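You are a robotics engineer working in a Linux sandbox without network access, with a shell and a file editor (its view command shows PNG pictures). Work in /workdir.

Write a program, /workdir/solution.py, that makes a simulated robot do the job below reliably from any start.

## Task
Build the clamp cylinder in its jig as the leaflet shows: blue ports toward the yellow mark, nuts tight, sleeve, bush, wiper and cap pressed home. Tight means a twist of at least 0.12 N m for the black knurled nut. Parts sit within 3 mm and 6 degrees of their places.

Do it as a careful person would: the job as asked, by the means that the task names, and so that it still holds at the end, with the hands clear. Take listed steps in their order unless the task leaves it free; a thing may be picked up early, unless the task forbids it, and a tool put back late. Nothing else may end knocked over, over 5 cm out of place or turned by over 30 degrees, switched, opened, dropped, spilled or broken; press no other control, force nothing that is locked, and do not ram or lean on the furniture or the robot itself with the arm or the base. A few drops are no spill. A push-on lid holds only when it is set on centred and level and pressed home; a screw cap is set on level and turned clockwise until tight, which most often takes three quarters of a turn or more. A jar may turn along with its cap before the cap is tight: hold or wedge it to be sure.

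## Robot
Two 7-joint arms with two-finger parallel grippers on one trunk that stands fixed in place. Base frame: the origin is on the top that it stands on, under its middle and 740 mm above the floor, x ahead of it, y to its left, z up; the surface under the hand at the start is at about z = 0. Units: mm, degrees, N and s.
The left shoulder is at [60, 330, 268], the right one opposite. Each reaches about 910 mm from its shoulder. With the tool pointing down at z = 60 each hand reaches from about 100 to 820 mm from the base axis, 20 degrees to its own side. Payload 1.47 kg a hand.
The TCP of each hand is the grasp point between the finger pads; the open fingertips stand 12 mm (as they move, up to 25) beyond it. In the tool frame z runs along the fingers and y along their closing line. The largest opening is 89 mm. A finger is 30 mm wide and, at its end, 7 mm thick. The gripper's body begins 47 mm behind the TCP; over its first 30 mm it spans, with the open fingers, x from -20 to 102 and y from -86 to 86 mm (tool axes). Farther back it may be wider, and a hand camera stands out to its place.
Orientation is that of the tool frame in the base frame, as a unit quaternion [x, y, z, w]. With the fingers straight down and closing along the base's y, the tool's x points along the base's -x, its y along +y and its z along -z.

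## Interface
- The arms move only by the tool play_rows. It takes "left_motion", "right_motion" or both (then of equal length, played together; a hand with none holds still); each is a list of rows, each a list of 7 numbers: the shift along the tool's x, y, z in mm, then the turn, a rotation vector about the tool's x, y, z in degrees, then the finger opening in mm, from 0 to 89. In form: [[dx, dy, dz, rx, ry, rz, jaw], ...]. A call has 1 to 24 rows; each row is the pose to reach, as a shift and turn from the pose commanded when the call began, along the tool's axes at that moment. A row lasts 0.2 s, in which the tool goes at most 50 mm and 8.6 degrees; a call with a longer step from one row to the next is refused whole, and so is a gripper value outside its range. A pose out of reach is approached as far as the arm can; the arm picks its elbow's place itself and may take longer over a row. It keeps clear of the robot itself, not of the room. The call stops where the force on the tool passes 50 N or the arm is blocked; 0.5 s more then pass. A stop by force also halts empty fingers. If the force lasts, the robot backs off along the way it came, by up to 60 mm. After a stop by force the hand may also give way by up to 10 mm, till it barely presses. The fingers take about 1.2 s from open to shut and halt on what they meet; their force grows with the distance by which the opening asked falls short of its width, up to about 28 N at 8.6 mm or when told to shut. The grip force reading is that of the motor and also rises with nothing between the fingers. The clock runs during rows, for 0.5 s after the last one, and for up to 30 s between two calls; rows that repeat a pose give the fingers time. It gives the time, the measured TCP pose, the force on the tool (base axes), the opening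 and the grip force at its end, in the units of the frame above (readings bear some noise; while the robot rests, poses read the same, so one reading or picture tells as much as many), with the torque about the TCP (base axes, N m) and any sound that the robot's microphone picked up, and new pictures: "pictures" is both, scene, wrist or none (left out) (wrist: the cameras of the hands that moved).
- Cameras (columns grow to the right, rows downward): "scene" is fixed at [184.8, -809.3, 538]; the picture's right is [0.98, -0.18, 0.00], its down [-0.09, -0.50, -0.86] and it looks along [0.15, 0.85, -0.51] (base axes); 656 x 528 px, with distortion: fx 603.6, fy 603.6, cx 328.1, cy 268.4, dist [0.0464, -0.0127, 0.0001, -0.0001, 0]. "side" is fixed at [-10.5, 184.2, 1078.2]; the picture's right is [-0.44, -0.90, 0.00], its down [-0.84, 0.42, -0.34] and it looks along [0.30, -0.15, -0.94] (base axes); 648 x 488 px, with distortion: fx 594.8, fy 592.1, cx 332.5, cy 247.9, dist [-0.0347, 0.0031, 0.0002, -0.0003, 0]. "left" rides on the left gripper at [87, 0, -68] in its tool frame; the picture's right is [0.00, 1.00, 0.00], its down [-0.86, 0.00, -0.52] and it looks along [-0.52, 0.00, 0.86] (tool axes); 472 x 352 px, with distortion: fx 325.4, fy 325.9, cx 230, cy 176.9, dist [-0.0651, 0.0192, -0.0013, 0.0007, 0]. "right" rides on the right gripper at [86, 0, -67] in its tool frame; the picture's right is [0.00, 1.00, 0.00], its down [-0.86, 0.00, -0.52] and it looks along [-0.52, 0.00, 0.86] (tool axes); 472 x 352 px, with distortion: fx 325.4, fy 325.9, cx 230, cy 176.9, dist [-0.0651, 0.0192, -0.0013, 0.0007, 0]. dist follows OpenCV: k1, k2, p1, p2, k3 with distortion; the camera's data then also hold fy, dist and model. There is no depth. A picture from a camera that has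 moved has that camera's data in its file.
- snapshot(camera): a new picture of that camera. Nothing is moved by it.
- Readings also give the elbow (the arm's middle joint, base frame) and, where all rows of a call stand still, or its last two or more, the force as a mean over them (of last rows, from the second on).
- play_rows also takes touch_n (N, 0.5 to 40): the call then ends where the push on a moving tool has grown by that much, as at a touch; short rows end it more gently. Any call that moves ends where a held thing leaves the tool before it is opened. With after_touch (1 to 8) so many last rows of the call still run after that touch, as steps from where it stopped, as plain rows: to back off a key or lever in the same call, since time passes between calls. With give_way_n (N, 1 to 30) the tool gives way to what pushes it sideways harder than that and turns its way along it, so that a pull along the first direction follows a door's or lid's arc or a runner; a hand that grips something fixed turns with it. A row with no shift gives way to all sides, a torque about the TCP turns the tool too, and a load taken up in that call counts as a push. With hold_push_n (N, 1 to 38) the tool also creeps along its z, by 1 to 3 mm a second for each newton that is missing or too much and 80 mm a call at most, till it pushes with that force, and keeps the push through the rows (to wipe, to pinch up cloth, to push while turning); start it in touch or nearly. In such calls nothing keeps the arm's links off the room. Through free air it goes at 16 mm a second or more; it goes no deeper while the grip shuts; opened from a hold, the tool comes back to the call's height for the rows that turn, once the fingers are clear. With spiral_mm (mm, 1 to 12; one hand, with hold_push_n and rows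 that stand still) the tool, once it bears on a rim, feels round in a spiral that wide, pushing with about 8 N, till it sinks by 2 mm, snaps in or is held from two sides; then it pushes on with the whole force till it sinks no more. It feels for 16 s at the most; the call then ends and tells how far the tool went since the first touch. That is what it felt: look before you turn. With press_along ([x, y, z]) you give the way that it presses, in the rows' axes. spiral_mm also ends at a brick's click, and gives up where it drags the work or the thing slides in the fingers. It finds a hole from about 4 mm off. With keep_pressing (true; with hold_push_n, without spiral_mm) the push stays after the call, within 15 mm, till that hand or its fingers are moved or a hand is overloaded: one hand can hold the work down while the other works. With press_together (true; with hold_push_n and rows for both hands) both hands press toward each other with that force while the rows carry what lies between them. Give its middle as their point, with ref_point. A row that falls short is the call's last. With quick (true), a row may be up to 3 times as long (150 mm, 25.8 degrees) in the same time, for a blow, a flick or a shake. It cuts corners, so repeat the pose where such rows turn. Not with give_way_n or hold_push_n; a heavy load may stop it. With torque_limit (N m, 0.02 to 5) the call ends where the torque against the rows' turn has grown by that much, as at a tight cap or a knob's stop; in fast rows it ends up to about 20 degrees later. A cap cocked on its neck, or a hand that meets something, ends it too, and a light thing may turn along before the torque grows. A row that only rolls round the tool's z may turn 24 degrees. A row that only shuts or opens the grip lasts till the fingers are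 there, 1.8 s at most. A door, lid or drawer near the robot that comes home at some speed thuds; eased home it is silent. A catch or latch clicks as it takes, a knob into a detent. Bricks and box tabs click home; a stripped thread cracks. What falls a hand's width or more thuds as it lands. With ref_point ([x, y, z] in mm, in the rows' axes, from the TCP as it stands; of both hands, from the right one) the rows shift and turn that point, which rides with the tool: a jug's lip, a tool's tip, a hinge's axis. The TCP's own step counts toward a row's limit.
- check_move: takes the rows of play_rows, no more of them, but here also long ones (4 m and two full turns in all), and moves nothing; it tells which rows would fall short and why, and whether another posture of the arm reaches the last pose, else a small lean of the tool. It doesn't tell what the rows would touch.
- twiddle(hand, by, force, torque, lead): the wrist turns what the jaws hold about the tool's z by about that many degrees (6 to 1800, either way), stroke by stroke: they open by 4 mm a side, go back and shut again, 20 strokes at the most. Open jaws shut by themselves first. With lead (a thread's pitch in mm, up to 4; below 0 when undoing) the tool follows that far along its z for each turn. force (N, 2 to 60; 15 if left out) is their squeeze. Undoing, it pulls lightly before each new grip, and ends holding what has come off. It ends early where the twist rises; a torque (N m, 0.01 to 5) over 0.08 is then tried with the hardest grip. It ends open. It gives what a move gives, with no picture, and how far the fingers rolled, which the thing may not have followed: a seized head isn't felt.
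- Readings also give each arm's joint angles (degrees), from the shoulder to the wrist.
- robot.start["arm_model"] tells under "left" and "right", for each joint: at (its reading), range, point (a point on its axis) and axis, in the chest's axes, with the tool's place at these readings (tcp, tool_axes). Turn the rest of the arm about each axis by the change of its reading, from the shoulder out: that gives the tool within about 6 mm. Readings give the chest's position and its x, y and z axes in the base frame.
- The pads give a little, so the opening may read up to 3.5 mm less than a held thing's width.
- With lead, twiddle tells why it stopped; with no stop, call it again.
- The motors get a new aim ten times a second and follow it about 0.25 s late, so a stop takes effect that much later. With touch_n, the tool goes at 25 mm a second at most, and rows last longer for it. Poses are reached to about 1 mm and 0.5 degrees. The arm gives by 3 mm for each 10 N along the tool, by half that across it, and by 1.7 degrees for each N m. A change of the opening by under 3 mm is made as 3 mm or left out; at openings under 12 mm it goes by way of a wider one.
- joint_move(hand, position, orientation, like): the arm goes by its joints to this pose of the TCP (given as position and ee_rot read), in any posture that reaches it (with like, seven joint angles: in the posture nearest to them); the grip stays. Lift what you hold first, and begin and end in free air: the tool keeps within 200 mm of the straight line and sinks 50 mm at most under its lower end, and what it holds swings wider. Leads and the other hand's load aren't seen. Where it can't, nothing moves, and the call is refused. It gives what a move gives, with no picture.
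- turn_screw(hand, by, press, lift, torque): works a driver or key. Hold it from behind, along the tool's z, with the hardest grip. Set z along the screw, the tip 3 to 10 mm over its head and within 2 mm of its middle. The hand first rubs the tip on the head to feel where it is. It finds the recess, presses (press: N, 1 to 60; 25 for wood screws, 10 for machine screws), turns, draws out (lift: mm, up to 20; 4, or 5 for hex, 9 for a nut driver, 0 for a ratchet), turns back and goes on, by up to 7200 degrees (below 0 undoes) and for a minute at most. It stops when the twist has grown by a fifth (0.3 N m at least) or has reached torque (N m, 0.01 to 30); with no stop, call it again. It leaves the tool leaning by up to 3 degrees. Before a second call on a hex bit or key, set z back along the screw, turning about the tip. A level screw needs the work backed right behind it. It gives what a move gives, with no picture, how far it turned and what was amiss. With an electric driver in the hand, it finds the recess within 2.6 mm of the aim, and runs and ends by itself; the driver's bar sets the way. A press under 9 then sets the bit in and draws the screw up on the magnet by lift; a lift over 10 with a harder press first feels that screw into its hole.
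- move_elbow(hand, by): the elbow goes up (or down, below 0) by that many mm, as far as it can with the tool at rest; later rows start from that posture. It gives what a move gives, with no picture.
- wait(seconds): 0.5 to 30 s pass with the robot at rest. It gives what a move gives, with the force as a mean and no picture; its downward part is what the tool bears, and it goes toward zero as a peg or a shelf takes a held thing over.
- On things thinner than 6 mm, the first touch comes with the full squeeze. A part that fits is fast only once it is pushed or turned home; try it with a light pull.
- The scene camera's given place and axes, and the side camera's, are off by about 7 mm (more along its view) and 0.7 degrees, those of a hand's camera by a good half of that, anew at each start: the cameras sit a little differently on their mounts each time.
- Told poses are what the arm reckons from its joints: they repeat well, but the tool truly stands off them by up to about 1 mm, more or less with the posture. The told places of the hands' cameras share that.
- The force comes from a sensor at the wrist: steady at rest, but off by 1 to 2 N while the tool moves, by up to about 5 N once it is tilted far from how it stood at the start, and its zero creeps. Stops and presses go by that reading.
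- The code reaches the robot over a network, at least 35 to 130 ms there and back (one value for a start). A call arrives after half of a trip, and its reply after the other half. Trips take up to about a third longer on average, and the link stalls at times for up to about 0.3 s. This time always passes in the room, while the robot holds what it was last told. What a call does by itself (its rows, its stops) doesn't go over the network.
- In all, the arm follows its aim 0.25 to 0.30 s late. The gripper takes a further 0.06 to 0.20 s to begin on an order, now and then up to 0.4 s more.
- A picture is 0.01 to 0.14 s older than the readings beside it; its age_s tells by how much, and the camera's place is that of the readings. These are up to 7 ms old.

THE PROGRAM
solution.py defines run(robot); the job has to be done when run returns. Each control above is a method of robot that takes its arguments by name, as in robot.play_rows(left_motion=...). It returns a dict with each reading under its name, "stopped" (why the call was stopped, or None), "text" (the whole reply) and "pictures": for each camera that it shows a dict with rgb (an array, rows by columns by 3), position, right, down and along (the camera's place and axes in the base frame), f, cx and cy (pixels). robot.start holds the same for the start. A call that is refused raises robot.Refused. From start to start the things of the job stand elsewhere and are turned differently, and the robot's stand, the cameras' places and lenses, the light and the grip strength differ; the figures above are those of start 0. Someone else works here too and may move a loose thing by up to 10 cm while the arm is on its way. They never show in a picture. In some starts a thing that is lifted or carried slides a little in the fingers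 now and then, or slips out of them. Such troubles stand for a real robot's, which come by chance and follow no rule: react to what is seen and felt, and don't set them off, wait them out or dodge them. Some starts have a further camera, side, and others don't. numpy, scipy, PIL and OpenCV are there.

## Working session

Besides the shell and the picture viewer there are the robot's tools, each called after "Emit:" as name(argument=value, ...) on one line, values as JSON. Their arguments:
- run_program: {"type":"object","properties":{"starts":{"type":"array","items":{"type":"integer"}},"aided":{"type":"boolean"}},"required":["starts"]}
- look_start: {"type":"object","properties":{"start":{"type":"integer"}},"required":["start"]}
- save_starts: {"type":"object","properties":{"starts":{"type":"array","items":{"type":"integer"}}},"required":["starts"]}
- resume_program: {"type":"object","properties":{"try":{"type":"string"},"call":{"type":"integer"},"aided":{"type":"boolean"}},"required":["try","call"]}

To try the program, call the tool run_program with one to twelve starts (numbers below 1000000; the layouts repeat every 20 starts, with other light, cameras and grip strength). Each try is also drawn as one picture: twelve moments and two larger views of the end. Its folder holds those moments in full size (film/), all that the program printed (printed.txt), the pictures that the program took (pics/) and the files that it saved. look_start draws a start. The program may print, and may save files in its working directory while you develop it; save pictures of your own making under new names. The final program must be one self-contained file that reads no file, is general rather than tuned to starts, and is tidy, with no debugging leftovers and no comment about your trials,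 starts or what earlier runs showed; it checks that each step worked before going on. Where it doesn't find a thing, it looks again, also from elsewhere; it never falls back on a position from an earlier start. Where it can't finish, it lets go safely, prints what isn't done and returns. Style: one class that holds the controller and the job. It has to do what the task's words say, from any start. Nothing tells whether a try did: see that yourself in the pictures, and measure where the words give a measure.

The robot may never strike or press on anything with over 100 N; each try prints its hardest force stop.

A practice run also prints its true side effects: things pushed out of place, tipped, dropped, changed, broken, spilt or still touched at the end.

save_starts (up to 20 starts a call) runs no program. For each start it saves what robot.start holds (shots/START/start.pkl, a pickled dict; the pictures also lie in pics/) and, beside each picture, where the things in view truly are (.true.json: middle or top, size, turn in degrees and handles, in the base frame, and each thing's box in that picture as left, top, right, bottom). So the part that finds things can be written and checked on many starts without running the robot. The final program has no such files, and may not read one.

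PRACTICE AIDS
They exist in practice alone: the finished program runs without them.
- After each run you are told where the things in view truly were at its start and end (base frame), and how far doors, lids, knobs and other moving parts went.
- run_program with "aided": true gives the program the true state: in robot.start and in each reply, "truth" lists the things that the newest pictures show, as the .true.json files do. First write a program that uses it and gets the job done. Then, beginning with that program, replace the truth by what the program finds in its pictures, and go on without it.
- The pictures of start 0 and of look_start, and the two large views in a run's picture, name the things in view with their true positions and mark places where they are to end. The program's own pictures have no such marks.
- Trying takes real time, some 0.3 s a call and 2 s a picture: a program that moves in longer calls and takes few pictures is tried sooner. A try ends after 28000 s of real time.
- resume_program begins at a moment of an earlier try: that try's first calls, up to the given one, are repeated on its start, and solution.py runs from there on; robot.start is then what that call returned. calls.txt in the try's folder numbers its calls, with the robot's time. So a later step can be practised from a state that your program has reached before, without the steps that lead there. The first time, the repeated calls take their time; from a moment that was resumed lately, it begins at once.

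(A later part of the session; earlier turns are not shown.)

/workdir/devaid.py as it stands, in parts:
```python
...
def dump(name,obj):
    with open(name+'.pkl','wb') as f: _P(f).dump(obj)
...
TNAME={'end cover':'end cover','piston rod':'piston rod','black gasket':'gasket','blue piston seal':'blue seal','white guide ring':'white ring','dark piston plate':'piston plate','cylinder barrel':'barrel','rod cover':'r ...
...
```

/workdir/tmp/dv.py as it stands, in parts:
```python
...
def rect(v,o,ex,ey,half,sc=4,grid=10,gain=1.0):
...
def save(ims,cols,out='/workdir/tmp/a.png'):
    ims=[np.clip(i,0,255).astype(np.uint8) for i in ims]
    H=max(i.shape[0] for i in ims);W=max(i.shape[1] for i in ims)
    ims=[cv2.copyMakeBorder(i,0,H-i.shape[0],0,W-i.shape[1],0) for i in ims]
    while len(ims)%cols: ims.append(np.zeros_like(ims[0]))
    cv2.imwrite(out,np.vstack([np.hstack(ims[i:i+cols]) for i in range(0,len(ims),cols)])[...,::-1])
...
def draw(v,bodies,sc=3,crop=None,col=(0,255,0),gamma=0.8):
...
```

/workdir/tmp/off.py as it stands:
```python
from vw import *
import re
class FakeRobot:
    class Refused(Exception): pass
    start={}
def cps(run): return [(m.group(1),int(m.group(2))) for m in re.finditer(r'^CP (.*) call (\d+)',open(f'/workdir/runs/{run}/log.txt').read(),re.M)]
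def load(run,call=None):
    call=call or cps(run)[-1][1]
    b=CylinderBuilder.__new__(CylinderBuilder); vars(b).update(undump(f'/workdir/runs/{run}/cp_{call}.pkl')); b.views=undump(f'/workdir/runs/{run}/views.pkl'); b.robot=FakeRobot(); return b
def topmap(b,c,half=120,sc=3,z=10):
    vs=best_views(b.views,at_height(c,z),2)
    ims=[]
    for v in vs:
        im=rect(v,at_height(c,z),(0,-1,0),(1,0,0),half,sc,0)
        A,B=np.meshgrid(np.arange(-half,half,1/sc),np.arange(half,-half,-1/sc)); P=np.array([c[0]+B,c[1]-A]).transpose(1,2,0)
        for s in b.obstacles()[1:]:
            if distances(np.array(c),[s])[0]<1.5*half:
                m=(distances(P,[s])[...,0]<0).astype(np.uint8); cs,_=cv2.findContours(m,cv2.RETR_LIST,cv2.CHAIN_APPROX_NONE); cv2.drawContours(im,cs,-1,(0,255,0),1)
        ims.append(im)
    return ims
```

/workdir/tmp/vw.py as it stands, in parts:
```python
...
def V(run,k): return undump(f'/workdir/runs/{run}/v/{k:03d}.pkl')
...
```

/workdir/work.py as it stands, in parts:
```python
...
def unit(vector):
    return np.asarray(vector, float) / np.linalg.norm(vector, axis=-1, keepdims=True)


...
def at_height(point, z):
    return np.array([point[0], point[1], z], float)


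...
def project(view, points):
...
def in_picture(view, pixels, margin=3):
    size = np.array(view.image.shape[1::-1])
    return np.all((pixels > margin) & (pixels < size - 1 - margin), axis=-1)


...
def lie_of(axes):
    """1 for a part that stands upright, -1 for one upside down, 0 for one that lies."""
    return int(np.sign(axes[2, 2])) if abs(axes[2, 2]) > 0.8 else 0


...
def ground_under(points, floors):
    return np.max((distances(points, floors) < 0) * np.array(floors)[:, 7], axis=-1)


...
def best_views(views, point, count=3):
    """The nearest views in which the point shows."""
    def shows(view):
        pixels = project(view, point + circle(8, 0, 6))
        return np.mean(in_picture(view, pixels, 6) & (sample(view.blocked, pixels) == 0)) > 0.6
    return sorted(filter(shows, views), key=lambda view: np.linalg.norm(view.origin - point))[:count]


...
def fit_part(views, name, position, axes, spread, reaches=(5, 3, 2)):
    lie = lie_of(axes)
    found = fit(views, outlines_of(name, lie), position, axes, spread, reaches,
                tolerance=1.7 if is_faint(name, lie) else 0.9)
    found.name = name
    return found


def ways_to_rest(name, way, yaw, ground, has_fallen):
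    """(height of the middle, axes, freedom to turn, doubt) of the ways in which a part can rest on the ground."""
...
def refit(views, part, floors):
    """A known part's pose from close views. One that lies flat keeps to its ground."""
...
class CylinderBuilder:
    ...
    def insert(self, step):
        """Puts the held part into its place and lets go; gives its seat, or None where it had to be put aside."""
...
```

```bash
cd /workdir && awk '/^CP sleeve/{p=1} p' runs/065_start122/log.txt | grep -vE "^ *look |orient|fetch" | sed 's/^ *//; s/ T \[[^]]*\]//; s/  */ /g' | cut -c1-170 | head -90
```

```text
CP sleeve call 261 t 395.2
choose_grasp(sleeve@[ 217.7 -254.3 7.8] z[0.46, 0.89, 0.01], fn) t395
choose_grasp -> grasp(right yaw242 lean-40 aside10 d3.4 o32 c3.1) cpu2.6
pick(sleeve@[ 217.7 -254.3 7.8] z[0.46, 0.89, 0.01], grasp(right yaw242 lean-40 aside10 d3.4 o32 c3.1)) t395
measure True sleeve@[ 220.3 -252.8 9.9] z[0.4, 0.92, 0.01] m0.44 n43 err [2.3 1.2 2.9]
measure True sleeve@[ 219.2 -250.9 9.4] z[0.31, 0.95, 0.0] m0.37 n70 err [1.2 3.1 2.4]
feel->True to [ 221.2 -244.8 32.7] t 415.4 [ 221.1 -244.3 32.7] e [-0.1 0.5 0. ] F [-0.1, -0.1, 0.2] w 31.5 
pick -> True cpu0.3
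insert(sleeve) t418
SLIDE sleeve w 20.1 20.1 [0. 0. 0.] [0. 0. 0.]
feel->False to [ 415.9 -116.5 92.6] t 428.4 [ 416. -116.2 173.1] e [ 0.3 -0.1 0.2] F [0.2, -0.3, 0.6] w 19.2 
feel->False to [ 416.9 -117.4 92.6] t 431.9 [ 417.8 -118. 173.2] e [0.1 0.1 0.9] F [-0.5, -0.6, 2.9] w 19.2 
feel->False to [ 415. -115.5 92.6] t 435.4 [ 414.5 -115. 173. ] e [-0. 0.1 1. ] F [-0.6, -0.5, 2.9] w 19.2 
feel->False to [ 416.8 -115.6 92.6] t 438.9 [ 416.7 -115.5 173.1] e [-0.2 -0.5 1. ] F [0.2, 0.4, 3.1] w 19.2 
feel->False to [ 415.1 -117.3 92.6] t 442.3 [ 415.1 -117.8 173. ] e [-0.1 0.1 1. ] F [-0.7, -0.6, 3.0] w 19.2 
feel->False to [ 417.8 -118.3 92.6] t 446.0 [ 417.6 -118. 172.9] e [-0.2 -0.5 1. ] F [0.1, 0.3, 3.2] w 19.2 
feel->False to [ 414.1 -114.6 92.6] t 449.4 [ 413.8 -115.1 173.1] e [0.1 0.1 1. ] F [-0.6, -0.7, 3.3] w 19.2 
feel->False to [ 417.9 -116.5 92.6] t 452.9 [ 418.3 -116.5 173. ] e [ 0.1 -0. 0.9] F [-0.5, -0.5, 3.1] w 19.2 
feel->False to [ 414. -116.5 92.6] t 456.4 [ 414.1 -116.4 173. ] e [0. 0.1 0.9] F [-0.5, -0.6, 2.9] w 19.2 
feel->False to [ 415.9 -118.4 92.6] t 459.8 [ 415.8 -118. 173.1] e [0.1 0.1 0.9] F [-0.6, -0.6, 3.0] w 19.2 
feel->False to [ 415.9 -114.5 92.6] t 463.2 [ 415.5 -114.6 172.9] e [-0.1 0.1 0.9] F [-0.6, -0.6, 3.2] w 19.2 
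feel->False to [ 417.6 -114.8 92.6] t 466.7 [ 417.9 -114.6 173.1] e [0.1 0. 1. ] F [-0.5, -0.4, 3.1] w 19.2 
feel->False to [ 414.2 -118.2 92.6] t 470.1 [ 414.5 -118.1 173.2] e [0.1 0. 1. ] F [-0.6, -0.6, 3.2] w 19.2 
feel->False to [ 418.6 -119.1 92.6] t 473.6 [ 418.1 -118.9 173.2] e [0.1 0. 0.9] F [-0.3, -0.6, 2.8] w 19.2 
feel->True to [ 413.3 -113.8 173.1] t 475.9 [ 413.3 -113.8 173.1] e [ 0. -0. -0.] F [-0.3, -0.5, 1.6] w 19.2 
put_aside() t476
feel->False to [218.6 -58.8 31.9] t 485.3 [218.8 -58.6 32.8] e [0.2 0.2 0.9] F [-1.5, 0.0, 3.5] w 19.2 
choose_grasp(sleeve@[215.2 -64.8 10.1] z[0.5, 0.86, 0.0], fn) t488
choose_grasp -> grasp(left yaw60 lean0 aside-6 d5.0 o32 c0.5) cpu22.4
pick(sleeve@[215.2 -64.8 10.1] z[0.5, 0.86, 0.0], grasp(left yaw60 lean0 aside-6 d5.0 o32 c0.5)) t488
measure True sleeve@[213.1 -67.3 10. ] z[0.44, 0.9, -0.04] m0.48 n45 err [-0.9 -1.3 3. ]
measure True sleeve@[213. -68.5 10. ] z[0.33, 0.94, -0.01] m0.54 n58 err [-1. -2.5 3. ]
feel->True to [211. -74.1 30.2] t 524.4 [211.5 -74.3 30.8] e [ 0.5 -0.2 0.6] F [-0.1, 0.0, 0.0] w 32.1 
pick -> True cpu0.2
insert(sleeve) t528
SLIDE sleeve w 20.1 20.1 [0. 0. 0.] [0. 0. 0.]
feel->False to [414.7 -85.7 79.5] t 541.7 [414.8 -86.5 170.4] e [-0.8 -0.1 1. ] F [-0.4, 0.6, 2.8] w 19.2 
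feel->False to [415.7 -84.8 79.5] t 545.4 [415. -84.2 170.4] e [-0. 0. 0.9] F [0.0, 0.5, 2.8] w 19.2 
feel->False to [413.8 -86.6 79.5] t 548.8 [413.9 -87.1 170.2] e [ 0. -0.1 0.9] F [0.0, 0.5, 2.6] w 19.2 
feel->False to [413.9 -84.9 79.5] t 552.4 [414. -85.2 170.2] e [ 0. -0.1 0.9] F [-0.2, 0.5, 2.7] w 19.2 
feel->False to [415.6 -86.6 79.5] t 555.8 [415. -85.9 170.2] e [ 0.1 -0.1 0.9] F [-0.1, 0.5, 2.6] w 19.2 
feel->False to [416.6 -83.9 79.5] t 559.2 [417.1 -84.6 170.2] e [ 0. -0. 0.9] F [-0.1, 0.4, 2.6] w 19.2 
feel->False to [412.9 -87.6 79.5] t 562.6 [412.7 -87. 170.3] e [-0. -0.1 1. ] F [-0.2, 0.5, 2.8] w 19.2 
feel->False to [414.7 -83.7 79.5] t 566.1 [414.2 -84.2 170.2] e [0.2 0.7 1.1] F [-0.7, -0.1, 2.6] w 19.2 
feel->False to [414.7 -87.7 79.5] t 569.6 [414.9 -87.2 170.1] e [0. 0. 0.9] F [-0.1, 0.6, 2.6] w 19.2 
feel->False to [416.7 -85.7 79.5] t 573.1 [417. -86. 170.2] e [ 0. -0.1 1. ] F [-0.2, 0.5, 2.8] w 19.2 
feel->False to [412.8 -85.7 79.5] t 576.5 [412.5 -86.1 170.1] e [-0.5 0.3 0.7] F [0.7, -0.2, 3.0] w 19.2 
feel->False to [413. -84. 79.5] t 580.0 [412.7 -83.8 170.5] e [-0. 0. 1.] F [-0.1, 0.5, 2.7] w 19.2 
feel->False to [416.4 -87.4 79.5] t 583.5 [416.6 -87.4 170.3] e [ 0. -0.1 0.9] F [0.0, 0.5, 2.8] w 19.2 
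feel->False to [417.4 -83. 79.5] t 587.0 [416.8 -83.1 170.4] e [-0.6 0.5 1.1] F [0.5, -0.4, 2.6] w 19.2 
feel->True to [412.1 -88.4 172. ] t 589.4 [411.7 -87.4 172.6] e [-0.4 1. 0.6] F [0.0, 0.1, -0.3] w 19.2 
put_aside() t589
feel->False to [218. -70.2 29.3] t 599.4 [218.1 -70.6 33.4] e [-0.3 -0.1 1. ] F [0.9, -0.4, 2.2] w 19.2 
choose_grasp(sleeve@[215.1 -65.5 10.1] z[0.5, -0.87, 0.0], fn) t602
choose_grasp -> grasp(left yaw120 lean0 aside-6 d5.0 o32 c0.4) cpu24.6
pick(sleeve@[215.1 -65.5 10.1] z[0.5, -0.87, 0.0], grasp(left yaw120 lean0 aside-6 d5.0 o32 c0.4)) t602
measure True sleeve@[215.2 -65.7 10.1] z[0.47, -0.88, 0.04] m0.59 n44 err [ 0.2 -0.7 3.1]
measure True sleeve@[215.3 -67.1 10. ] z[0.39, -0.92, 0.03] m0.65 n58 err [ 0.3 -2.1 3. ]
feel->True to [217.7 -72.6 30.3] t 635.9 [217.3 -73. 30.7] e [-0.4 -0.4 0.4] F [-0.3, 0.0, 0.2] w 31.5 
pick -> True cpu0.2
insert(sleeve) t639
SLIDE sleeve w 19.5 19.5 [0. 0. 0.] [0. 0. 0.]
feel->False to [414.7 -85.8 80.2] t 650.4 [415.1 -86.1 172.9] e [0.1 0.3 0.9] F [-0.5, -0.6, 2.7] w 19.5 
feel->False to [415.6 -84.9 80.2] t 653.9 [416.1 -84.2 172.9] e [0.1 0. 0.9] F [-0.2, 0.5, 2.9] w 19.5 
feel->False to [413.8 -86.7 80.2] t 657.3 [413.4 -87.2 172.6] e [-0.1 -0.1 0.9] F [-0.2, 0.7, 2.9] w 19.2 
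feel->False to [413.9 -84.9 80.2] t 660.9 [414. -84.8 173. ] e [-0.1 -0.1 1.1] F [-0.5, 0.7, 3.1] w 19.2 
feel->False to [415.6 -86.6 80.2] t 664.4 [415.2 -86.8 172.6] e [-0. -0.2 1. ] F [-0.2, 0.5, 2.9] w 19.2 
feel->False to [416.5 -83.9 80.2] t 667.8 [416.6 -84. 172.7] e [ 0. -0. 0.9] F [-0.1, 0.5, 2.8] w 19.2 
feel->False to [412.9 -87.6 80.2] t 671.2 [412.8 -87.9 172.7] e [ 0.1 -0.1 0.9] F [-0.2, 0.3, 2.9] w 19.2 
feel->False to [414.7 -83.8 80.2] t 674.7 [414.8 -84.4 172.5] e [-0.1 -0.1 1. ] F [-0.1, 0.6, 2.9] w 19.2 
feel->False to [414.7 -87.8 80.2] t 678.2 [414.9 -87.4 172.7] e [ 0. -0.2 1.1] F [0.0, 0.1, 2.9] w 19.2 
feel->False to [416.7 -85.8 80.2] t 681.7 [416. -86.2 172.6] e [-0. -0.2 1. ] F [-0.1, 0.5, 2.7] w 19.2 
feel->False to [412.7 -85.8 80.2] t 685.1 [412.7 -85.5 172.7] e [-0. -0.1 1. ] F [-0.1, 0.5, 2.8] w 19.2 
feel->False to [413. -84.1 80.2] t 688.6 [413.3 -84.6 172.6] e [ 0.1 -0.1 0.9] F [-0.1, 0.4, 2.7] w 19.2 
feel->False to [416.4 -87.5 80.2] t 692.0 [416.6 -87.5 172.6] e [0.2 0.3 1. ] F [-0.4, -0.8, 2.8] w 19.2 
feel->False to [417.4 -83.1 80.2] t 695.5 [417.3 -83. 172.7] e [0.1 0. 0.9] F [0.0, 0.4, 2.8] w 19.2 
feel->True to [412. -88.5 172.7] t 697.8 [412.2 -87.8 172.8] e [0.2 0.7 0.1] F [-0.1, 0.1, 0.0] w 19.2 
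put_aside() t698
feel->False to [218.4 -70.8 29.2] t 707.8 [218.6 -71. 32.1] e [-0.2 0.2 1. ] F [0.7, 0.2, 2.8] w 19.2 
choose_grasp(sleeve@[215.3 -65.2 10.1] z[0.5, -0.87, 0.0], fn) t711
choose_grasp -> grasp(left yaw120 lean0 aside-6 d5.0 o32 c0.4) cpu24.0
pick(sleeve@[215.3 -65.2 10.1] z[0.5, -0.87, 0.0], grasp(left yaw120 lean0 aside-6 d5.0 o32 c0.4)) t711
measure True sleeve@[214.9 -64.1 10.1] z[0.5, -0.86, 0.05] m0.65 n44 err [ 0.9 -1.1 3.1]
measure True sleeve@[214.8 -65.1 10. ] z[0.44, -0.9, 0.04] m0.70 n58 err [ 0.8 -2.1 3. ]
feel->True to [217.4 -70.5 30.3] t 743.3 [217.6 -70.6 30.5] e [ 0.2 -0.1 0.2] F [-0.3, 0.2, 0.4] w 31.5 
pick -> True cpu0.1
insert(sleeve) t746
SLIDE sleeve w 19.5 19.5 [0. 0. 0.] [0. 0. 0.]
feel->False to [414.5 -86. 80.4] t 766.7 [414.5 -86.3 172.7] e [-0.9 0.4 1.2] F [0.2, 0.1, 2.8] w 19.2 
feel->False to [415.4 -85.1 80.4] t 770.1 [414.9 -84.5 172.7] e [ 0.1 -0.1 0.9] F [-0.3, 0.4, 2.8] w 19.2 
```

```bash
cd /workdir && awk '/^CP bush/{p=1} p' runs/065_start123/log.txt | grep -vE "^ *look |orient|fetch" | sed 's/^ *//; s/ T \[[^]]*\]//; s/  */ /g' | cut -c1-170 | head -70; echo ......; awk '/^CP white/{p=1;next} /^CP /{p=0} p' runs/065_start123/log.txt | grep -E "SIGHT|nudge|sits|look" | sed 's/^ *//; s/  */ /g' | cut -c1-200
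```

```text
CP bush call 931 t 1715.4
choose_grasp(bush@[ 6.9 -221.3 11.5] z[0.0, 0.0, 1.0], fn) t1715
choose_grasp -> grasp(right yaw300 lean-30 aside6 d4.0 o38 c2.5) cpu2.4
pick(bush@[ 6.9 -221.3 11.5] z[0.0, 0.0, 1.0], grasp(right yaw300 lean-30 aside6 d4.0 o38 c2.5)) t1715
measure True bush@[ 7.1 -220.5 11. ] z[-0.0, 0.0, 1.0] m0.88 n77 err [ 0.1 0.5 -1. ]
measure True bush@[ 7.5 -220.9 10.7] z[-0.0, 0.0, 1.0] m0.75 n122 err [ 0.5 0.1 -1.3]
feel->True to [ 4.8 -216.3 38.5] t 1737.2 [ 4.4 -216.3 38.2] e [-0.4 -0. -0.3] F [-0.9, -0.3, -0.3] w 38.4 
pick -> True cpu0.3
insert(bush) t1741
LOST 1742.6 play_rows stopped in row 5 (right hand): the held thing left the tool; the commanded pose is now the measured one bush [ 5.1 -216.6 247.3] 14.8 thud
look_for(bush@[ 7.8 -221.3 219.7] z[0.0, -0.0, 1.0]) t1743
search([ 7.8 -221.3 219.7], fn, [view0,view1,view2,view3]) t1743
add_parts([view82], [[-252.2 -481.3],[267.8 38.7]], [view0,view1,view2,view3], 0.90) t1747
look_closer(bush@[ 44.7 -239.7 11.4] z[0.0, -0.0, -1.0]) t1747
look_closer -> view83 cpu0.1
measure True bush@[ 44.1 -239.5 11.2] z[-0.0, -0.0, -1.0] m0.78 n71 err [ 0.1 0.5 -0.8]
choose_grasp(bush@[ 44.1 -239.5 11.2] z[-0.0, -0.0, -1.0], fn) t1752
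move_aside(bush@[ 44.1 -239.5 11.2] z[-0.0, -0.0, -1.0]) t1752
choose_grasp(bush@[ 44.1 -239.5 11.2] z[-0.0, -0.0, -1.0], fn) t1752
choose_grasp(bush@[ 44.1 -239.5 11.2] z[-0.0, -0.0, -1.0], fn) t1752
move_aside -> False cpu1.2
free_up(bush@[ 44.1 -239.5 11.2] z[-0.0, -0.0, -1.0]) t1752
choose_grasp(bush@[ 44.1 -239.5 11.2] z[-0.0, -0.0, -1.0], fn) t1752
choose_grasp(bush@[ 44.1 -239.5 11.2] z[-0.0, -0.0, -1.0], fn) t1752
free_up -> False cpu1.1
is_still_there(bush@[ 44.1 -239.5 11.2] z[-0.0, -0.0, -1.0]) t1752
look_closer(bush@[ 44.1 -239.5 11.2] z[-0.0, -0.0, -1.0]) t1752
look_closer -> view84 cpu0.1
measure True bush@[ 43.9 -239.8 10.6] z[0.0, -0.0, -1.0] m0.78 n72 err [-0.1 0.2 -1.4]
is_still_there -> True cpu0.7
drag(bush@[ 43.9 -239.8 10.6] z[0.0, -0.0, -1.0]) t1758
choose_grasp(bush@[ 43.9 -239.8 10.6] z[0.0, -0.0, -1.0], fn) t1758
move_aside(bush@[ 43.9 -239.8 10.6] z[0.0, -0.0, -1.0]) t1758
choose_grasp(bush@[ 43.9 -239.8 10.6] z[0.0, -0.0, -1.0], fn) t1758
choose_grasp(bush@[ 43.9 -239.8 10.6] z[0.0, -0.0, -1.0], fn) t1758
move_aside -> False cpu1.0
free_up(bush@[ 43.9 -239.8 10.6] z[0.0, -0.0, -1.0]) t1758
choose_grasp(bush@[ 43.9 -239.8 10.6] z[0.0, -0.0, -1.0], fn) t1758
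choose_grasp(bush@[ 43.9 -239.8 10.6] z[0.0, -0.0, -1.0], fn) t1758
free_up -> False cpu1.0
is_still_there(bush@[ 43.9 -239.8 10.6] z[0.0, -0.0, -1.0]) t1758
look_closer(bush@[ 43.9 -239.8 10.6] z[0.0, -0.0, -1.0]) t1758
look_closer -> view85 cpu0.1
measure True bush@[ 43.7 -239.7 10.5] z[-0.0, -0.0, -1.0] m0.75 n72 err [-0.3 0.3 -1.5]
is_still_there -> True cpu0.7
drag(bush@[ 43.7 -239.7 10.5] z[-0.0, -0.0, -1.0]) t1765
choose_grasp(bush@[ 43.7 -239.7 10.5] z[-0.0, -0.0, -1.0], fn) t1765
move_aside(bush@[ 43.7 -239.7 10.5] z[-0.0, -0.0, -1.0]) t1765
choose_grasp(bush@[ 43.7 -239.7 10.5] z[-0.0, -0.0, -1.0], fn) t1765
choose_grasp -> grasp(right yaw285 lean-30 aside10 d3.5 o38 c21.9) cpu0.9
pick(bush@[ 43.7 -239.7 10.5] z[-0.0, -0.0, -1.0], grasp(right yaw285 lean-30 aside10 d3.5 o38 c21.9)) t1765
measure True bush@[ 43.7 -239.3 11. ] z[-0.0, -0.0, -1.0] m0.74 n79 err [-0.3 0.7 -1. ]
come_down FAILED right [ 43.1 -237.2 72.2]
pick -> False cpu0.8
move_aside -> True cpu1.7
choose_grasp(bush@[ 43.7 -239.3 11. ] z[-0.0, -0.0, -1.0], fn) t1775
move_aside(bush@[ 43.7 -239.3 11. ] z[-0.0, -0.0, -1.0]) t1775
choose_grasp(bush@[ 43.7 -239.3 11. ] z[-0.0, -0.0, -1.0], fn) t1775
choose_grasp -> grasp(right yaw285 lean-30 aside10 d3.5 o38 c26.0) cpu1.0
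pick(bush@[ 43.7 -239.3 11. ] z[-0.0, -0.0, -1.0], grasp(right yaw285 lean-30 aside10 d3.5 o38 c26.0)) t1775
measure True bush@[ 43.7 -239.3 11.1] z[-0.0, -0.0, -1.0] m0.77 n79 err [-0.3 0.7 -0.9]
come_down FAILED right [ 43.1 -237.2 72.4]
pick -> False cpu0.7
move_aside -> True cpu1.7
choose_grasp(bush@[ 43.7 -239.3 11.1] z[-0.0, -0.0, -1.0], fn) t1785
move_aside(bush@[ 43.7 -239.3 11.1] z[-0.0, -0.0, -1.0]) t1785
choose_grasp(bush@[ 43.7 -239.3 11.1] z[-0.0, -0.0, -1.0], fn) t1785
choose_grasp -> grasp(right yaw285 lean-30 aside10 d3.5 o38 c33.4) cpu1.0
pick(bush@[ 43.7 -239.3 11.1] z[-0.0, -0.0, -1.0], grasp(right yaw285 lean-30 aside10 d3.5 o38 c33.4)) t1785
measure True bush@[ 44. -239.9 10.7] z[0.0, -0.0, -1.0] m0.75 n79 err [ 0. 0.1 -1.3]
......
look 34 left blue se[-0.0, -0.1, 47.0]t0
look 35 left blue se[-0.0, -0.1, 47.0]t0
look 36 left blue se[-0.0, -0.1, 47.0]t0
look 37 left blue se[-0.0, -0.1, 47.0]t0
sits(white ring, white ring@[250. 150.1 53. ] z[0.0, 0.0, 1.0]) t422
look 38 left white r[-3.0, -0.1, 57.0]t14
SIGHT white ring v 38 m0.76 t12 [-0.8 0.4 4.3] true [-3. -0.1 4. ] 14 -> (False, 12)
nudge(white ring@[249.3 150.5 57.3] z[-0.2, -0.03, 0.98], white ring@[250. 150.1 53. ] z[0.0, 0.0, 1.0], 0) t428
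look 39 left white r[-2.0, 2.9, 57.0]t13
SIGHT white ring v 39 m0.79 t12 [-1.4 0.2 4.2] true [-2. 2.9 4. ] 13 -> (False, 12)
nudge(white ring@[248.6 150.3 57.2] z[-0.15, 0.13, 0.98], white ring@[250. 150.1 53. ] z[0.0, 0.0, 1.0], 1) t457
look 40 left white r[-2.0, 2.9, 57.0]t13
SIGHT white ring v 40 m0.77 t11 [-1.6 0.5 4.3] true [-2. 2.9 4. ] 13 -> (False, 11)
nudge(white ring@[248.4 150.6 57.3] z[-0.14, 0.14, 0.98], white ring@[250. 150.1 53. ] z[0.0, 0.0, 1.0], 2) t486
look 41 left white r[-2.0, 2.9, 57.0]t13
SIGHT white ring v 41 m0.79 t12 [-1.7 0.5 4.4] true [-2. 2.9 4. ] 13 -> (False, 12)
nudge(white ring@[248.4 150.6 57.4] z[-0.15, 0.14, 0.98], white ring@[250. 150.1 53. ] z[0.0, 0.0, 1.0], 3) t515
look 42 left white r[-2.0, 2.9, 57.0]t14
SIGHT white ring v 42 m0.75 t12 [-2. 0.5 4.7] true [-2. 2.9 4. ] 14 -> (False, 12)
nudge(white ring@[248.1 150.6 57.7] z[-0.16, 0.14, 0.98], white ring@[250. 150.1 53. ] z[0.0, 0.0, 1.0], 4) t544
sits -> True cpu2.3
```

```bash
cd /workdir && awk '/^CP white/{p=1;next} /^CP sleeve/{p=0} p' runs/065_start123/log.txt | awk '/sits\(white/{q=1} q' | grep -vE "^ *station\(" | sed 's/^ *//; s/ T \[[^]]*\]//; s/  */ /g' | cut -c1-170 | head -75; sed -n 1,25p runs/065_start122/log.txt | cut -c1-200
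```

```text
sits(white ring, white ring@[250. 150.1 53. ] z[0.0, 0.0, 1.0]) t422
look 38 left white r[-3.0, -0.1, 57.0]t14
SIGHT white ring v 38 m0.76 t12 [-0.8 0.4 4.3] true [-3. -0.1 4. ] 14 -> (False, 12)
nudge(white ring@[249.3 150.5 57.3] z[-0.2, -0.03, 0.98], white ring@[250. 150.1 53. ] z[0.0, 0.0, 1.0], 0) t428
station -> {position=[250. 99.3 65.3] opening=0 cost=10.47 hand=left} cpu0.1
feel->True to [250. 99.3 65.3] t 441.6 [250.2 99.1 65.3] e [ 0.2 -0.2 0. ] F [-0.4, -0.5, 0.2] w 0.0 
feel->True to [250. 107.8 65.3] t 443.4 [250.4 107.8 65.3] e [0.4 0. 0. ] F [-0.2, -0.6, -0.3] w 0.0 
feel->True to [250. 108.3 71.8] t 445.0 [250.1 108.1 72.3] e [ 0.1 -0.2 0.5] F [-0.5, -0.4, -0.3] w 0.0 
feel->True to [250. 109.8 85.3] t 448.1 [249.8 109.7 85.7] e [-0.2 -0.1 0.4] F [-0.3, -0.3, 0.0] w 0.0 
feel->True to [250. 109.8 72.3] t 450.1 [250.2 108.1 73.2] e [ 0.2 -1.7 0.9] F [-0.5, -2.8, 1.2] w 0.0 
look 39 left white r[-2.0, 2.9, 57.0]t13
SIGHT white ring v 39 m0.79 t12 [-1.4 0.2 4.2] true [-2. 2.9 4. ] 13 -> (False, 12)
nudge(white ring@[248.6 150.3 57.2] z[-0.15, 0.13, 0.98], white ring@[250. 150.1 53. ] z[0.0, 0.0, 1.0], 1) t457
station -> {position=[250. 99.3 65.3] opening=0 cost=27.76 hand=left} cpu0.1
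feel->True to [250. 99.3 65.3] t 470.2 [249.6 99.4 64.5] e [-0.4 0.1 -0.8] F [-0.3, -0.3, -0.2] w 0.0 
feel->True to [250. 107.8 65.3] t 472.0 [250.3 107.6 64.7] e [ 0.3 -0.2 -0.6] F [-0.4, -0.6, -0.5] w 0.0 
feel->True to [250. 108.3 71.8] t 473.6 [250.1 107.9 71.5] e [ 0.1 -0.4 -0.3] F [-0.4, -0.2, -0.6] w 0.0 
feel->True to [250. 109.8 85.3] t 476.8 [250.5 109.8 85.5] e [0.5 0. 0.2] F [-0.6, -0.3, -0.4] w 0.0 
feel->True to [250. 109.8 72.3] t 478.8 [250.4 108.4 73.5] e [ 0.4 -1.4 1.2] F [-0.6, -2.9, 1.4] w 0.0 
look 40 left white r[-2.0, 2.9, 57.0]t13
SIGHT white ring v 40 m0.77 t11 [-1.6 0.5 4.3] true [-2. 2.9 4. ] 13 -> (False, 11)
nudge(white ring@[248.4 150.6 57.3] z[-0.14, 0.14, 0.98], white ring@[250. 150.1 53. ] z[0.0, 0.0, 1.0], 2) t486
station -> {position=[250. 99.3 65.3] opening=0 cost=28.95 hand=left} cpu0.1
feel->True to [250. 99.3 65.3] t 498.7 [250.1 99. 65.2] e [ 0.1 -0.3 -0.1] F [-0.3, -0.4, -0.1] w 0.0 
feel->True to [250. 107.8 65.3] t 500.5 [250. 107.9 65.1] e [-0. 0.1 -0.2] F [-0.2, -0.2, -0.1] w 0.0 
feel->True to [250. 108.3 71.8] t 502.1 [249.8 108. 71.4] e [-0.2 -0.3 -0.4] F [-0.6, -0.4, -0.3] w 0.0 
feel->True to [250. 109.8 85.3] t 505.3 [249.9 109.5 84.9] e [-0.1 -0.3 -0.4] F [-0.6, -0.1, -0.3] w 0.0 
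feel->False to [250. 109.8 72.3] t 508.7 [250. 108.8 73.7] e [-0.2 -0.4 0.9] F [0.5, -3.4, 1.7] w 0.0 
look 41 left white r[-2.0, 2.9, 57.0]t13
SIGHT white ring v 41 m0.79 t12 [-1.7 0.5 4.4] true [-2. 2.9 4. ] 13 -> (False, 12)
nudge(white ring@[248.4 150.6 57.4] z[-0.15, 0.14, 0.98], white ring@[250. 150.1 53. ] z[0.0, 0.0, 1.0], 3) t515
station -> {position=[250. 99.3 65.3] opening=0 cost=28.96 hand=left} cpu0.1
feel->True to [250. 99.3 65.3] t 528.5 [250.1 99.5 64.7] e [ 0.1 0.2 -0.6] F [-0.5, 0.0, -0.5] w 0.0 
feel->True to [250. 107.8 65.3] t 530.3 [249.9 107.9 65.1] e [-0.1 0.1 -0.2] F [-0.4, -0.2, -0.3] w 0.0 
feel->True to [250. 108.3 71.8] t 531.9 [249.6 108.2 71.4] e [-0.4 -0.1 -0.4] F [-0.4, -0.1, -0.9] w 0.0 
feel->True to [250. 109.8 85.3] t 535.1 [250.7 109.9 85. ] e [ 0.7 0.1 -0.3] F [-0.3, -0.2, -0.5] w 0.0 
feel->True to [250. 109.8 72.3] t 537.1 [250.3 108.5 73.4] e [ 0.3 -1.3 1.1] F [-0.2, -2.6, 0.8] w 0.0 
look 42 left white r[-2.0, 2.9, 57.0]t14
SIGHT white ring v 42 m0.75 t12 [-2. 0.5 4.7] true [-2. 2.9 4. ] 14 -> (False, 12)
nudge(white ring@[248.1 150.6 57.7] z[-0.16, 0.14, 0.98], white ring@[250. 150.1 53. ] z[0.0, 0.0, 1.0], 4) t544
station -> {position=[250. 99.3 65.3] opening=0 cost=27.22 hand=left} cpu0.1
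feel->True to [250. 99.3 65.3] t 556.9 [249.8 99.5 65.2] e [-0.2 0.2 -0.1] F [-0.7, 0.0, -0.3] w 0.0 
feel->True to [250. 107.8 65.3] t 558.7 [250. 108.2 65.2] e [-0. 0.4 -0.1] F [-0.4, -0.1, -0.3] w 0.0 
feel->True to [250. 108.3 71.8] t 560.3 [250.3 107.6 72. ] e [ 0.3 -0.7 0.2] F [-0.6, -0.3, -0.5] w 0.0 
feel->True to [250. 109.8 85.3] t 563.5 [250.3 110. 84.9] e [ 0.3 0.2 -0.4] F [-0.5, -0.3, -0.3] w 0.0 
feel->True to [250. 109.8 72.3] t 565.5 [250. 108.2 73.4] e [-0. -1.6 1.1] F [0.3, -2.5, 1.1] w 0.0 
sits -> True cpu2.3
install(piston plate) t566
CP piston plate call 368 t 566.5
fetch(piston plate) t566
orient(piston plate@[356.7 528.6 29. ] z[-0.0, 0.0, 1.0]) t566
orient -> True cpu0.0
choose_grasp(piston plate@[356.7 528.6 29. ] z[-0.0, 0.0, 1.0], fn) t566
choose_grasp -> grasp(left yaw180 lean0 aside0 d5.5 o50 c0.0) cpu2.4
pick(piston plate@[356.7 528.6 29. ] z[-0.0, 0.0, 1.0], grasp(left yaw180 lean0 aside0 d5.5 o50 c0.0)) t566
look 43 left white r[-3.0, 2.9, 57.0]t14
measure True piston plate@[357.5 528.4 28.4] z[-0.0, 0.0, 1.0] m0.93 n81 err [ 0.5 0.4 -0.6]
look 44 left white r[-3.0, 2.9, 57.0]t14
measure True piston plate@[356.7 528.4 28. ] z[-0.0, 0.0, 1.0] m0.72 n104 err [-0.3 0.4 -1. ]
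feel->True to [356.7 528.4 46.9] t 579.3 [357. 528.1 47.2] e [ 0.3 -0.3 0.3] F [-0.5, 0.3, -0.1] w 50.2 
pick -> True cpu0.1
fetch -> True cpu2.5
insert(piston plate) t583
SLIDE piston plate w 36.9 36.9 [0. 0. 0.] [0. 0. 0.]
feel->True to [250.1 150.1 110.1] t 594.1 [249.8 150.1 109.9] e [-0.3 0. -0.2] F [-0.8, -0.1, -0.4] w 36.9 
insert -> piston plate@[250. 150.1 59. ] z[0.0, 0.0, 1.0] cpu0.3
sits(piston plate, piston plate@[250. 150.1 59. ] z[0.0, 0.0, 1.0]) t597
look 45 left piston [-0.0, -0.1, 59.0]t0
SIGHT piston plate v 45 m0.64 t1 [-0.6 0.3 -0.2] true [-0. -0.1 0. ] 0 -> (False, 1)
sits -> True cpu0.3
install(sleeve) t602
take_stock() t0
  survey() t0
  survey -> [view0,view1,view2,view3] cpu4.0
  add_parts([view0,view1,view2,view3]) t37
  search([ 399.8 -100.1    0. ], fn) t37
clear_jig() t37
CP clear call 36 t 36.9
  move_aside(cap@[ 393.1 -109.1   19.1] z[-0.0, -0.0, 1.0]) t37
    choose_grasp(cap@[ 393.1 -109.1   19.1] z[-0.0, -0.0, 1.0], fn) t37
    choose_grasp -> grasp(right yaw225 lean0 aside-6 d5.0 o28 c0.5) cpu5.1
    pick(cap@[ 393.1 -109.1   19.1] z[-0.0, -0.0, 1.0], grasp(right yaw225 lean0 aside-6 d5.0 o28 c0.5)) t37
      look 15 right 
      measure True cap@[ 392.9 -108.8   18.8] z[0.0, 0.0, 1.0] m0.86 n38 err [-0.1  0.2 -0.2]
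      look 16 right 
      measure True cap@[ 393.  -108.2   18.8] z[0.0, 0.0, 1.0] m0.72 n52 err [-0.   0.8 -0.2]
          feel->True to [ 397.2 -104.    40.1] t 66.3 [ 397.6 -104.2   39.7] e [ 0.4 -0.2 -0.4] F [0.0, -0.4, 0.1] T [0.05, 0.0, 0.0] w 27.6 
    pick -> True cpu0.2
    put_aside() t70
          feel->False to [515.4  33.1  28.5] t 78.9 [515.6  33.2  29.7] e [0.2 0.1 1. ] F [-0.3, -0.9, 2.7] T [0.05, 0.07, 0.0] w 15.9 
  move_aside -> True cpu5.6
install(end cover) t82
CP end cover call 55 t 81.8
  fetch(end cover) t82
    orient(end cover@[243.7  -1.1  58.6] z[-0.0, -0.0, 1.0]) t82
    orient -> True cpu0.0
```

```bash
cd /workdir && grep -n "look [0-9]" runs/065_start122/log.txt | sed -n '/./p' | awk -F: '$1>0' | head -0; awk '/^CP sleeve/{p=1} p' runs/065_start122/log.txt | grep -E "^ *look " | head -8 | cut -c1-60; cat tmp/vw.py
```

```text
        look 39 right piston [0.2, 0.1, 59.0]t0
      look 40 right piston [0.2, 0.1, 59.0]t0
      look 41 left piston [0.2, 0.1, 59.0]t0
      look 42 left piston [0.2, 0.1, 59.0]t0
      look 43 left piston [0.2, 0.1, 59.0]t0
      look 44 left piston [0.2, 0.1, 59.0]t0
      look 45 left piston [0.2, 0.1, 59.0]t0
      look 46 left piston [0.2, 0.1, 59.0]t0
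from dv import *
def V(run,k): return undump(f'/workdir/runs/{run}/v/{k:03d}.pkl')
def allv(run,tag):
    import re
    out=[]
    for f in sorted(glob.glob(f'/workdir/runs/{run}/v/*.pkl')):
        d=undump(f)
        if re.search(tag,d['view'].tag): out.append(d)
    return out
def gam(v,g=0.75): return (255*(np.clip(v.image,0,255)/255)**g)[::-1,::-1].astype(np.uint8).copy()
def lab(im,t): im=np.ascontiguousarray(im); cv2.putText(im,t,(3,12),0,0.45,(0,255,255),1); return im
if __name__=='__main__':
    run=sys.argv[1]; ks=[int(a) for a in sys.argv[2:]]
    save([lab(gam(V(run,k)['view']),str(k)) for k in ks],min(len(ks),3 if len(ks)!=4 else 2))
```

```bash
cd /workdir/tmp && python3 vw.py 065_start122 39 40 41 42 43 44
```

```text
(no output)
```

View /workdir/tmp/a.png

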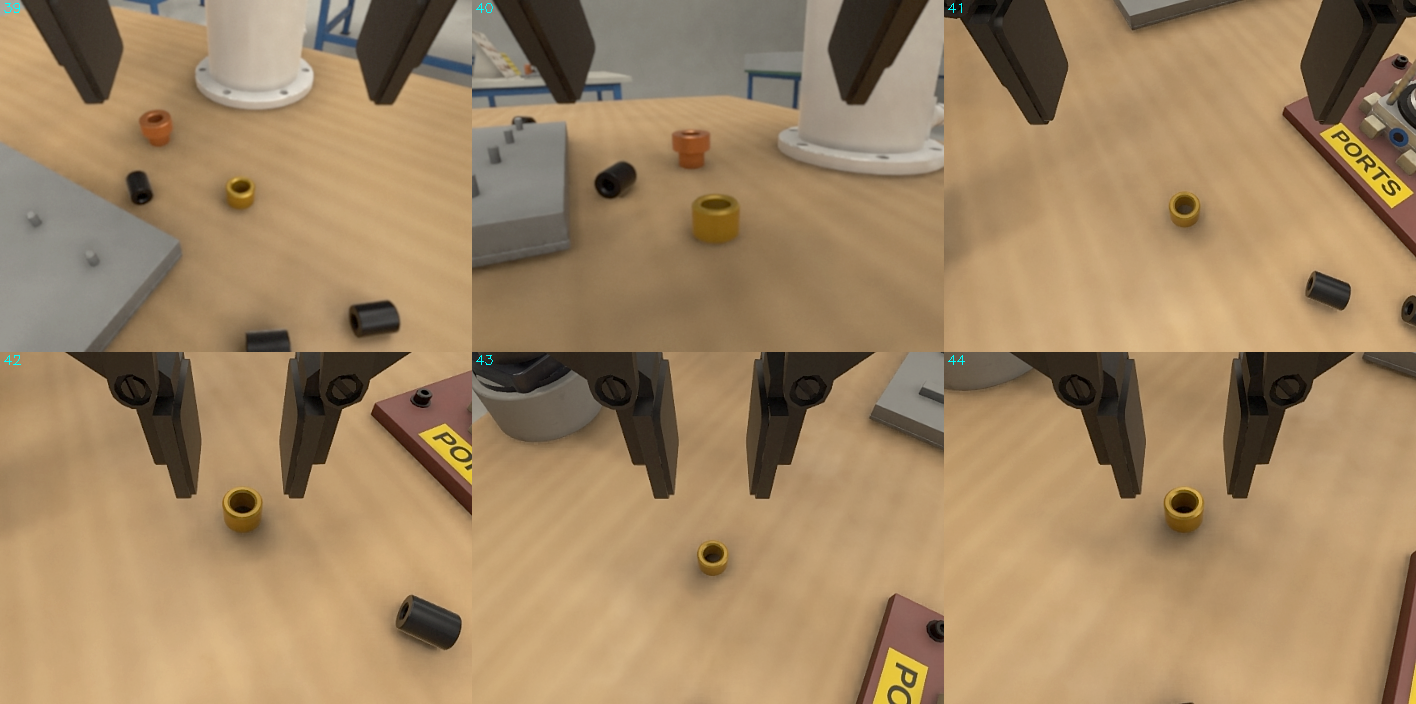

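```bash
cd /workdir/tmp && cat dv.py | head -30 && cat > t80.py <<'EOF'
from off import *
import re,glob
from multiprocessing import Pool
def job(run):
    out=[]
    log=open(f'/workdir/runs/{run}/log.txt').read()
    spots=None
    for m in re.finditer(r'look (\d+) \w+.*\n *measure (True|False) (sleeve|cap|bush|nut)@',log):
        k,name=int(m.group(1)),m.group(3)
        if name=='nut' and k%3: continue
        try: d=V(run,k)
        except Exception: continue
        v=d['view']; T=[t for t in v.truth or [] if TNAME.get(t['name'])==name]
        P=[p for p in d['loose'] if p.name==name]
        pairs=[(np.linalg.norm(p.position-t['centre']),p,t) for p in P for t in T]
        pairs=[x for x in pairs if x[0]<9 and in_picture(v,project(v,x[1].position[None]),30)[0]]
        if not pairs: continue
        _,p,t=min(pairs,key=lambda x:np.linalg.norm(project(v,x[1].position[None])[0]-[236,170]))
        fits=[]
        for z,axes,turns,doubt in ways_to_rest(name,'either',0,float(ground_under(p.position,d['floors'])),True):
            ray=p.position-v.origin; g=p.position+ray*(z-p.position[2])/ray[2]
            f=fit_part([v],name,g,axes,(3,3,0.7,*turns),(8,4,2)); fits.append((lie_of(axes),f.match))
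        now=refit([v],p,d['floors']).match
        ray=unit(v.origin-p.position)
        out.append((run,k,name,round(t['tilt']),lie_of(p.axes),now,max(m for l,m in fits if l==1),max(m for l,m in fits if l==0),max([m for l,m in fits if l==-1]+[0]),ray[2],np.linalg.norm(v.origin-p.position)))
    return out
if __name__=='__main__':
    cv2.setNumThreads(1)
    runs=[f.split('/')[-1] for f in sorted(glob.glob('/workdir/runs/06[2345]_*')) if os.path.exists(f+'/log.txt')]
    with Pool(2) as P: R=sum(P.map(job,runs),[])
    pickle.dump(R,open('t80.pkl','wb')); print(len(R))
EOF
time python3 t80.py; python3 - <<'EOF'
import pickle,numpy as np
R=pickle.load(open('t80.pkl','rb'))
for name in ('sleeve','cap','bush','nut'):
    for lab,f in (('up',lambda t:t<20 or t>160),('lying',lambda t:60<t<120)):
        S=[r for r in R if r[2]==name and f(r[3])]
        if not S: continue
        d=np.array([max(r[6],r[8])-r[7] for r in S])
        print(name,lab,len(S),'up-lying pct',np.percentile(d,[0,2,10,50,90,98,100]).round(2),'believed wrong',sum((r[4]==0)!=(lab=='lying') for r in S))
for r in R:
    if r[0]=='065_start122' and r[2]=='sleeve' and r[1]<47: print(r)
EOF
```

```text
import sys,glob; sys.path.insert(0,'/workdir')
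import work
from work import *
exec(open('/workdir/devaid.py').read())
np.set_printoptions(precision=2,suppress=True,linewidth=200)
def rect(v,o,ex,ey,half,sc=4,grid=10,gain=1.0):
    hx,hy=(half,half) if np.isscalar(half) else half
    A,B=np.meshgrid(np.arange(-hx,hx,1/sc),np.arange(hy,-hy,-1/sc))
    P=np.array(o,float)+A[...,None]*np.array(ex,float)+B[...,None]*np.array(ey,float)
    uv=project(v,P).astype(np.float32)
    im=np.clip(cv2.remap(v.image,uv[...,0],uv[...,1],cv2.INTER_CUBIC)*gain,0,255).astype(np.uint8)
    if grid:
        ov=im.copy()
        gx=range(-int(hx//grid)*grid,int(hx)+1,grid); gy=range(-int(hy//grid)*grid,int(hy)+1,grid)
        for g in gx: x=int(round((g+hx)*sc)); cv2.line(ov,(x,0),(x,im.shape[0]),(0,255,255),1)
        for g in gy: y=int(round((hy-g)*sc)); cv2.line(ov,(0,y),(im.shape[1],y),(0,255,255),1)
        im=cv2.addWeighted(im,0.75,ov,0.25,0)
        for g in gx: cv2.putText(im,str(g),(int((g+hx)*sc)-8,10),0,0.35,(255,255,0),1)
        for g in gy: cv2.putText(im,str(g),(0,int((hy-g)*sc)+4),0,0.35,(255,255,0),1)
    return im
def save(ims,cols,out='/workdir/tmp/a.png'):
    ims=[np.clip(i,0,255).astype(np.uint8) for i in ims]
    H=max(i.shape[0] for i in ims);W=max(i.shape[1] for i in ims)
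    ims=[cv2.copyMakeBorder(i,0,H-i.shape[0],0,W-i.shape[1],0) for i in ims]
    while len(ims)%cols: ims.append(np.zeros_like(ims[0]))
    cv2.imwrite(out,np.vstack([np.hstack(ims[i:i+cols]) for i in range(0,len(ims),cols)])[...,::-1])
def last(name,k=-1): return undump(sorted(glob.glob(f'/workdir/runs/*/{name}.pkl'))[k])
def draw(v,bodies,sc=3,crop=None,col=(0,255,0),gamma=0.8):
    im=(255*(np.clip(v.image,0,255)/255)**gamma).astype(np.uint8); im=cv2.resize(im,None,fx=sc,fy=sc,interpolation=cv2.INTER_CUBIC)
    allp=[]
622
sleeve up 127 up-lying pct [-0.04 -0.02  0.01  0.16  0.33  0.39  0.41] believed wrong 28
sleeve lying 32 up-lying pct [-0.76 -0.74 -0.63 -0.35 -0.16 -0.1  -0.09] believed wrong 0
cap up 99 up-lying pct [-0.11  0.02  0.12  0.43  0.51  0.54  0.55] believed wrong 3
cap lying 69 up-lying pct [-0.69 -0.64 -0.54 -0.3  -0.11 -0.04 -0.02] believed wrong 0
bush up 106 up-lying pct [0.02 0.06 0.16 0.36 0.48 0.5  0.51] believed wrong 0
bush lying 4 up-lying pct [-0.44 -0.44 -0.42 -0.35 -0.31 -0.31 -0.31] believed wrong 0
nut up 8 up-lying pct [-0.14 -0.12 -0.06  0.06  0.39  0.4   0.4 ] believed wrong 0
nut lying 177 up-lying pct [-0.73 -0.69 -0.55 -0.42 -0.28  0.    0.  ] believed wrong 0
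('065_start122', 39, 'sleeve', 0, 0, np.float64(0.4791666666666667), np.float64(0.7391304347826086), np.float64(0.6041666666666666), 0, np.float64(0.7330620965460136), np.float64(224.132138862052))
('065_start122', 40, 'sleeve', 0, 0, np.float64(0.37333333333333335), np.float64(0.7058823529411765), np.float64(0.4666666666666667), 0, np.float64(0.43063340142253465), np.float64(133.68884957417254))
('065_start122', 41, 'sleeve', 0, 0, np.float64(0.48), np.float64(0.8933333333333333), np.float64(0.64), 0, np.float64(0.8992843309271426), np.float64(210.66144369111345))
('065_start122', 42, 'sleeve', 0, 0, np.float64(0.5645161290322581), np.float64(0.7446808510638298), np.float64(0.5161290322580645), 0, np.float64(0.823337547442432), np.float64(163.57449896019108))
('065_start122', 43, 'sleeve', 0, 0, np.float64(0.5918367346938775), np.float64(0.8356164383561644), np.float64(0.68), 0, np.float64(0.9000133736494184), np.float64(211.342943930282))
('065_start122', 44, 'sleeve', 0, 0, np.float64(0.5079365079365079), np.float64(0.8085106382978723), np.float64(0.746031746031746), 0, np.float64(0.823232270200281), np.float64(163.00705519643836))
('065_start122', 45, 'sleeve', 0, 0, np.float64(0.6530612244897959), np.float64(0.8493150684931506), np.float64(0.64), 0, np.float64(0.8987549563826329), np.float64(210.5075638210063))
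('065_start122', 46, 'sleeve', 0, 0, np.float64(0.6031746031746031), np.float64(0.851063829787234), np.float64(0.746031746031746), 0, np.float64(0.8229410468740318), np.float64(163.06029386324292))
real	0m32.774s
user	1m1.430s
sys	0m0.510s
```

```bash
cd /workdir/tmp && python3 - <<'EOF'
import pickle,numpy as np
R=pickle.load(open('t80.pkl','rb'))
for name in ('sleeve','cap','bush','nut'):
    right=[r for r in R if r[2]==name and (r[4]==0)==(60<r[3]<120)]
    wrong=[r for r in R if r[2]==name and (r[4]==0)!=(60<r[3]<120)]
    alt=lambda r: (max(r[6],r[8]) if r[4]==0 else max(r[7], r[8] if r[4]==1 else r[6]) if name=='bush' else r[7])-r[5]
    d=np.array([alt(r) for r in right]); print(name,'right',len(d),np.sort(d)[-6:].round(2),[ (r[0],r[1]) for r in right if alt(r)>0.1])
    print('   wrong',sorted(round(alt(r),2) for r in wrong),{r[0] for r in wrong})
print([r for r in R if r[2]=='cap' and (r[4]==0)!=(60<r[3]<120)])
EOF
python3 - <<'EOF'
import sys; sys.path.insert(0,'/workdir/tmp')
from off import *
b=load('065_start122',36)
p=[p for p in b.loose if p.name=='sleeve'][0]; print(p.position,p.axes[:,2],p.match,p.quality)
vs=best_views(b.views,p.position)
for z,axes,turns,doubt in ways_to_rest('sleeve','either',0,0,False):
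    f=fit_part(vs,'sleeve',at_height(np.array([218,-254,0.]),z),axes,(3,3,4,*turns)); print(lie_of(axes),f.position,round(f.match,2),f.seen)
save([draw(v,[],4,crop=None)[:0] if 0 else rect(v,(218,-254,7),(0,-1,0),(1,0,0),40,5,0) for v in vs],3)
EOF
```

```text
sleeve right 131 [0.02 0.03 0.03 0.03 0.03 0.03] []
   wrong [np.float64(0.09), np.float64(0.15), np.float64(0.17), np.float64(0.18), np.float64(0.2), np.float64(0.21), np.float64(0.21), np.float64(0.22), np.float64(0.24), np.float64(0.24), np.float64(0.24), np.float64(0.25), np.float64(0.25), np.float64(0.26), np.float64(0.26), np.float64(0.26), np.float64(0.27), np.float64(0.28), np.float64(0.29), np.float64(0.29), np.float64(0.3), np.float64(0.3), np.float64(0.32), np.float64(0.32), np.float64(0.33), np.float64(0.33), np.float64(0.36), np.float64(0.41)] {'065_start122'}
cap right 165 [-0.04 -0.04 -0.03  0.01  0.02  0.09] []
   wrong [np.float64(0.32), np.float64(0.45), np.float64(0.51)] {'063_start39'}
bush right 110 [-0.1  -0.08 -0.07 -0.06 -0.03 -0.02] []
   wrong [] set()
nut right 185 [0. 0. 0. 0. 0. 0.] []
   wrong [] set()
[('063_start39', 196, 'cap', 0, 0, np.float64(0.5581395348837209), np.float64(0.8780487804878049), np.float64(0.5681818181818182), 0, np.float64(0.8685365686559302), np.float64(225.77179396089883)), ('063_start39', 197, 'cap', 0, 0, np.float64(0.44), np.float64(0.8913043478260869), np.float64(0.48), 0, np.float64(0.8996358675153159), np.float64(194.7532195693613)), ('063_start39', 198, 'cap', 0, 0, np.float64(0.40625), np.float64(0.9193548387096774), np.float64(0.390625), 0, np.float64(0.8174667118517197), np.float64(147.88349423947267))]
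[ 217.73 -254.32    7.81] [0.46 0.89 0.01] 0.6486486486486487 1.0453010491422705
1 [ 217.69 -252.84    8.43] 0.5 101
0 [ 218.42 -253.42    7.34] 0.6 62
0 [ 217.14 -254.21    8.24] 0.52 64
0 [ 217.96 -253.59    8.48] 0.5 65
0 [ 217.55 -253.56    7.96] 0.54 63
```

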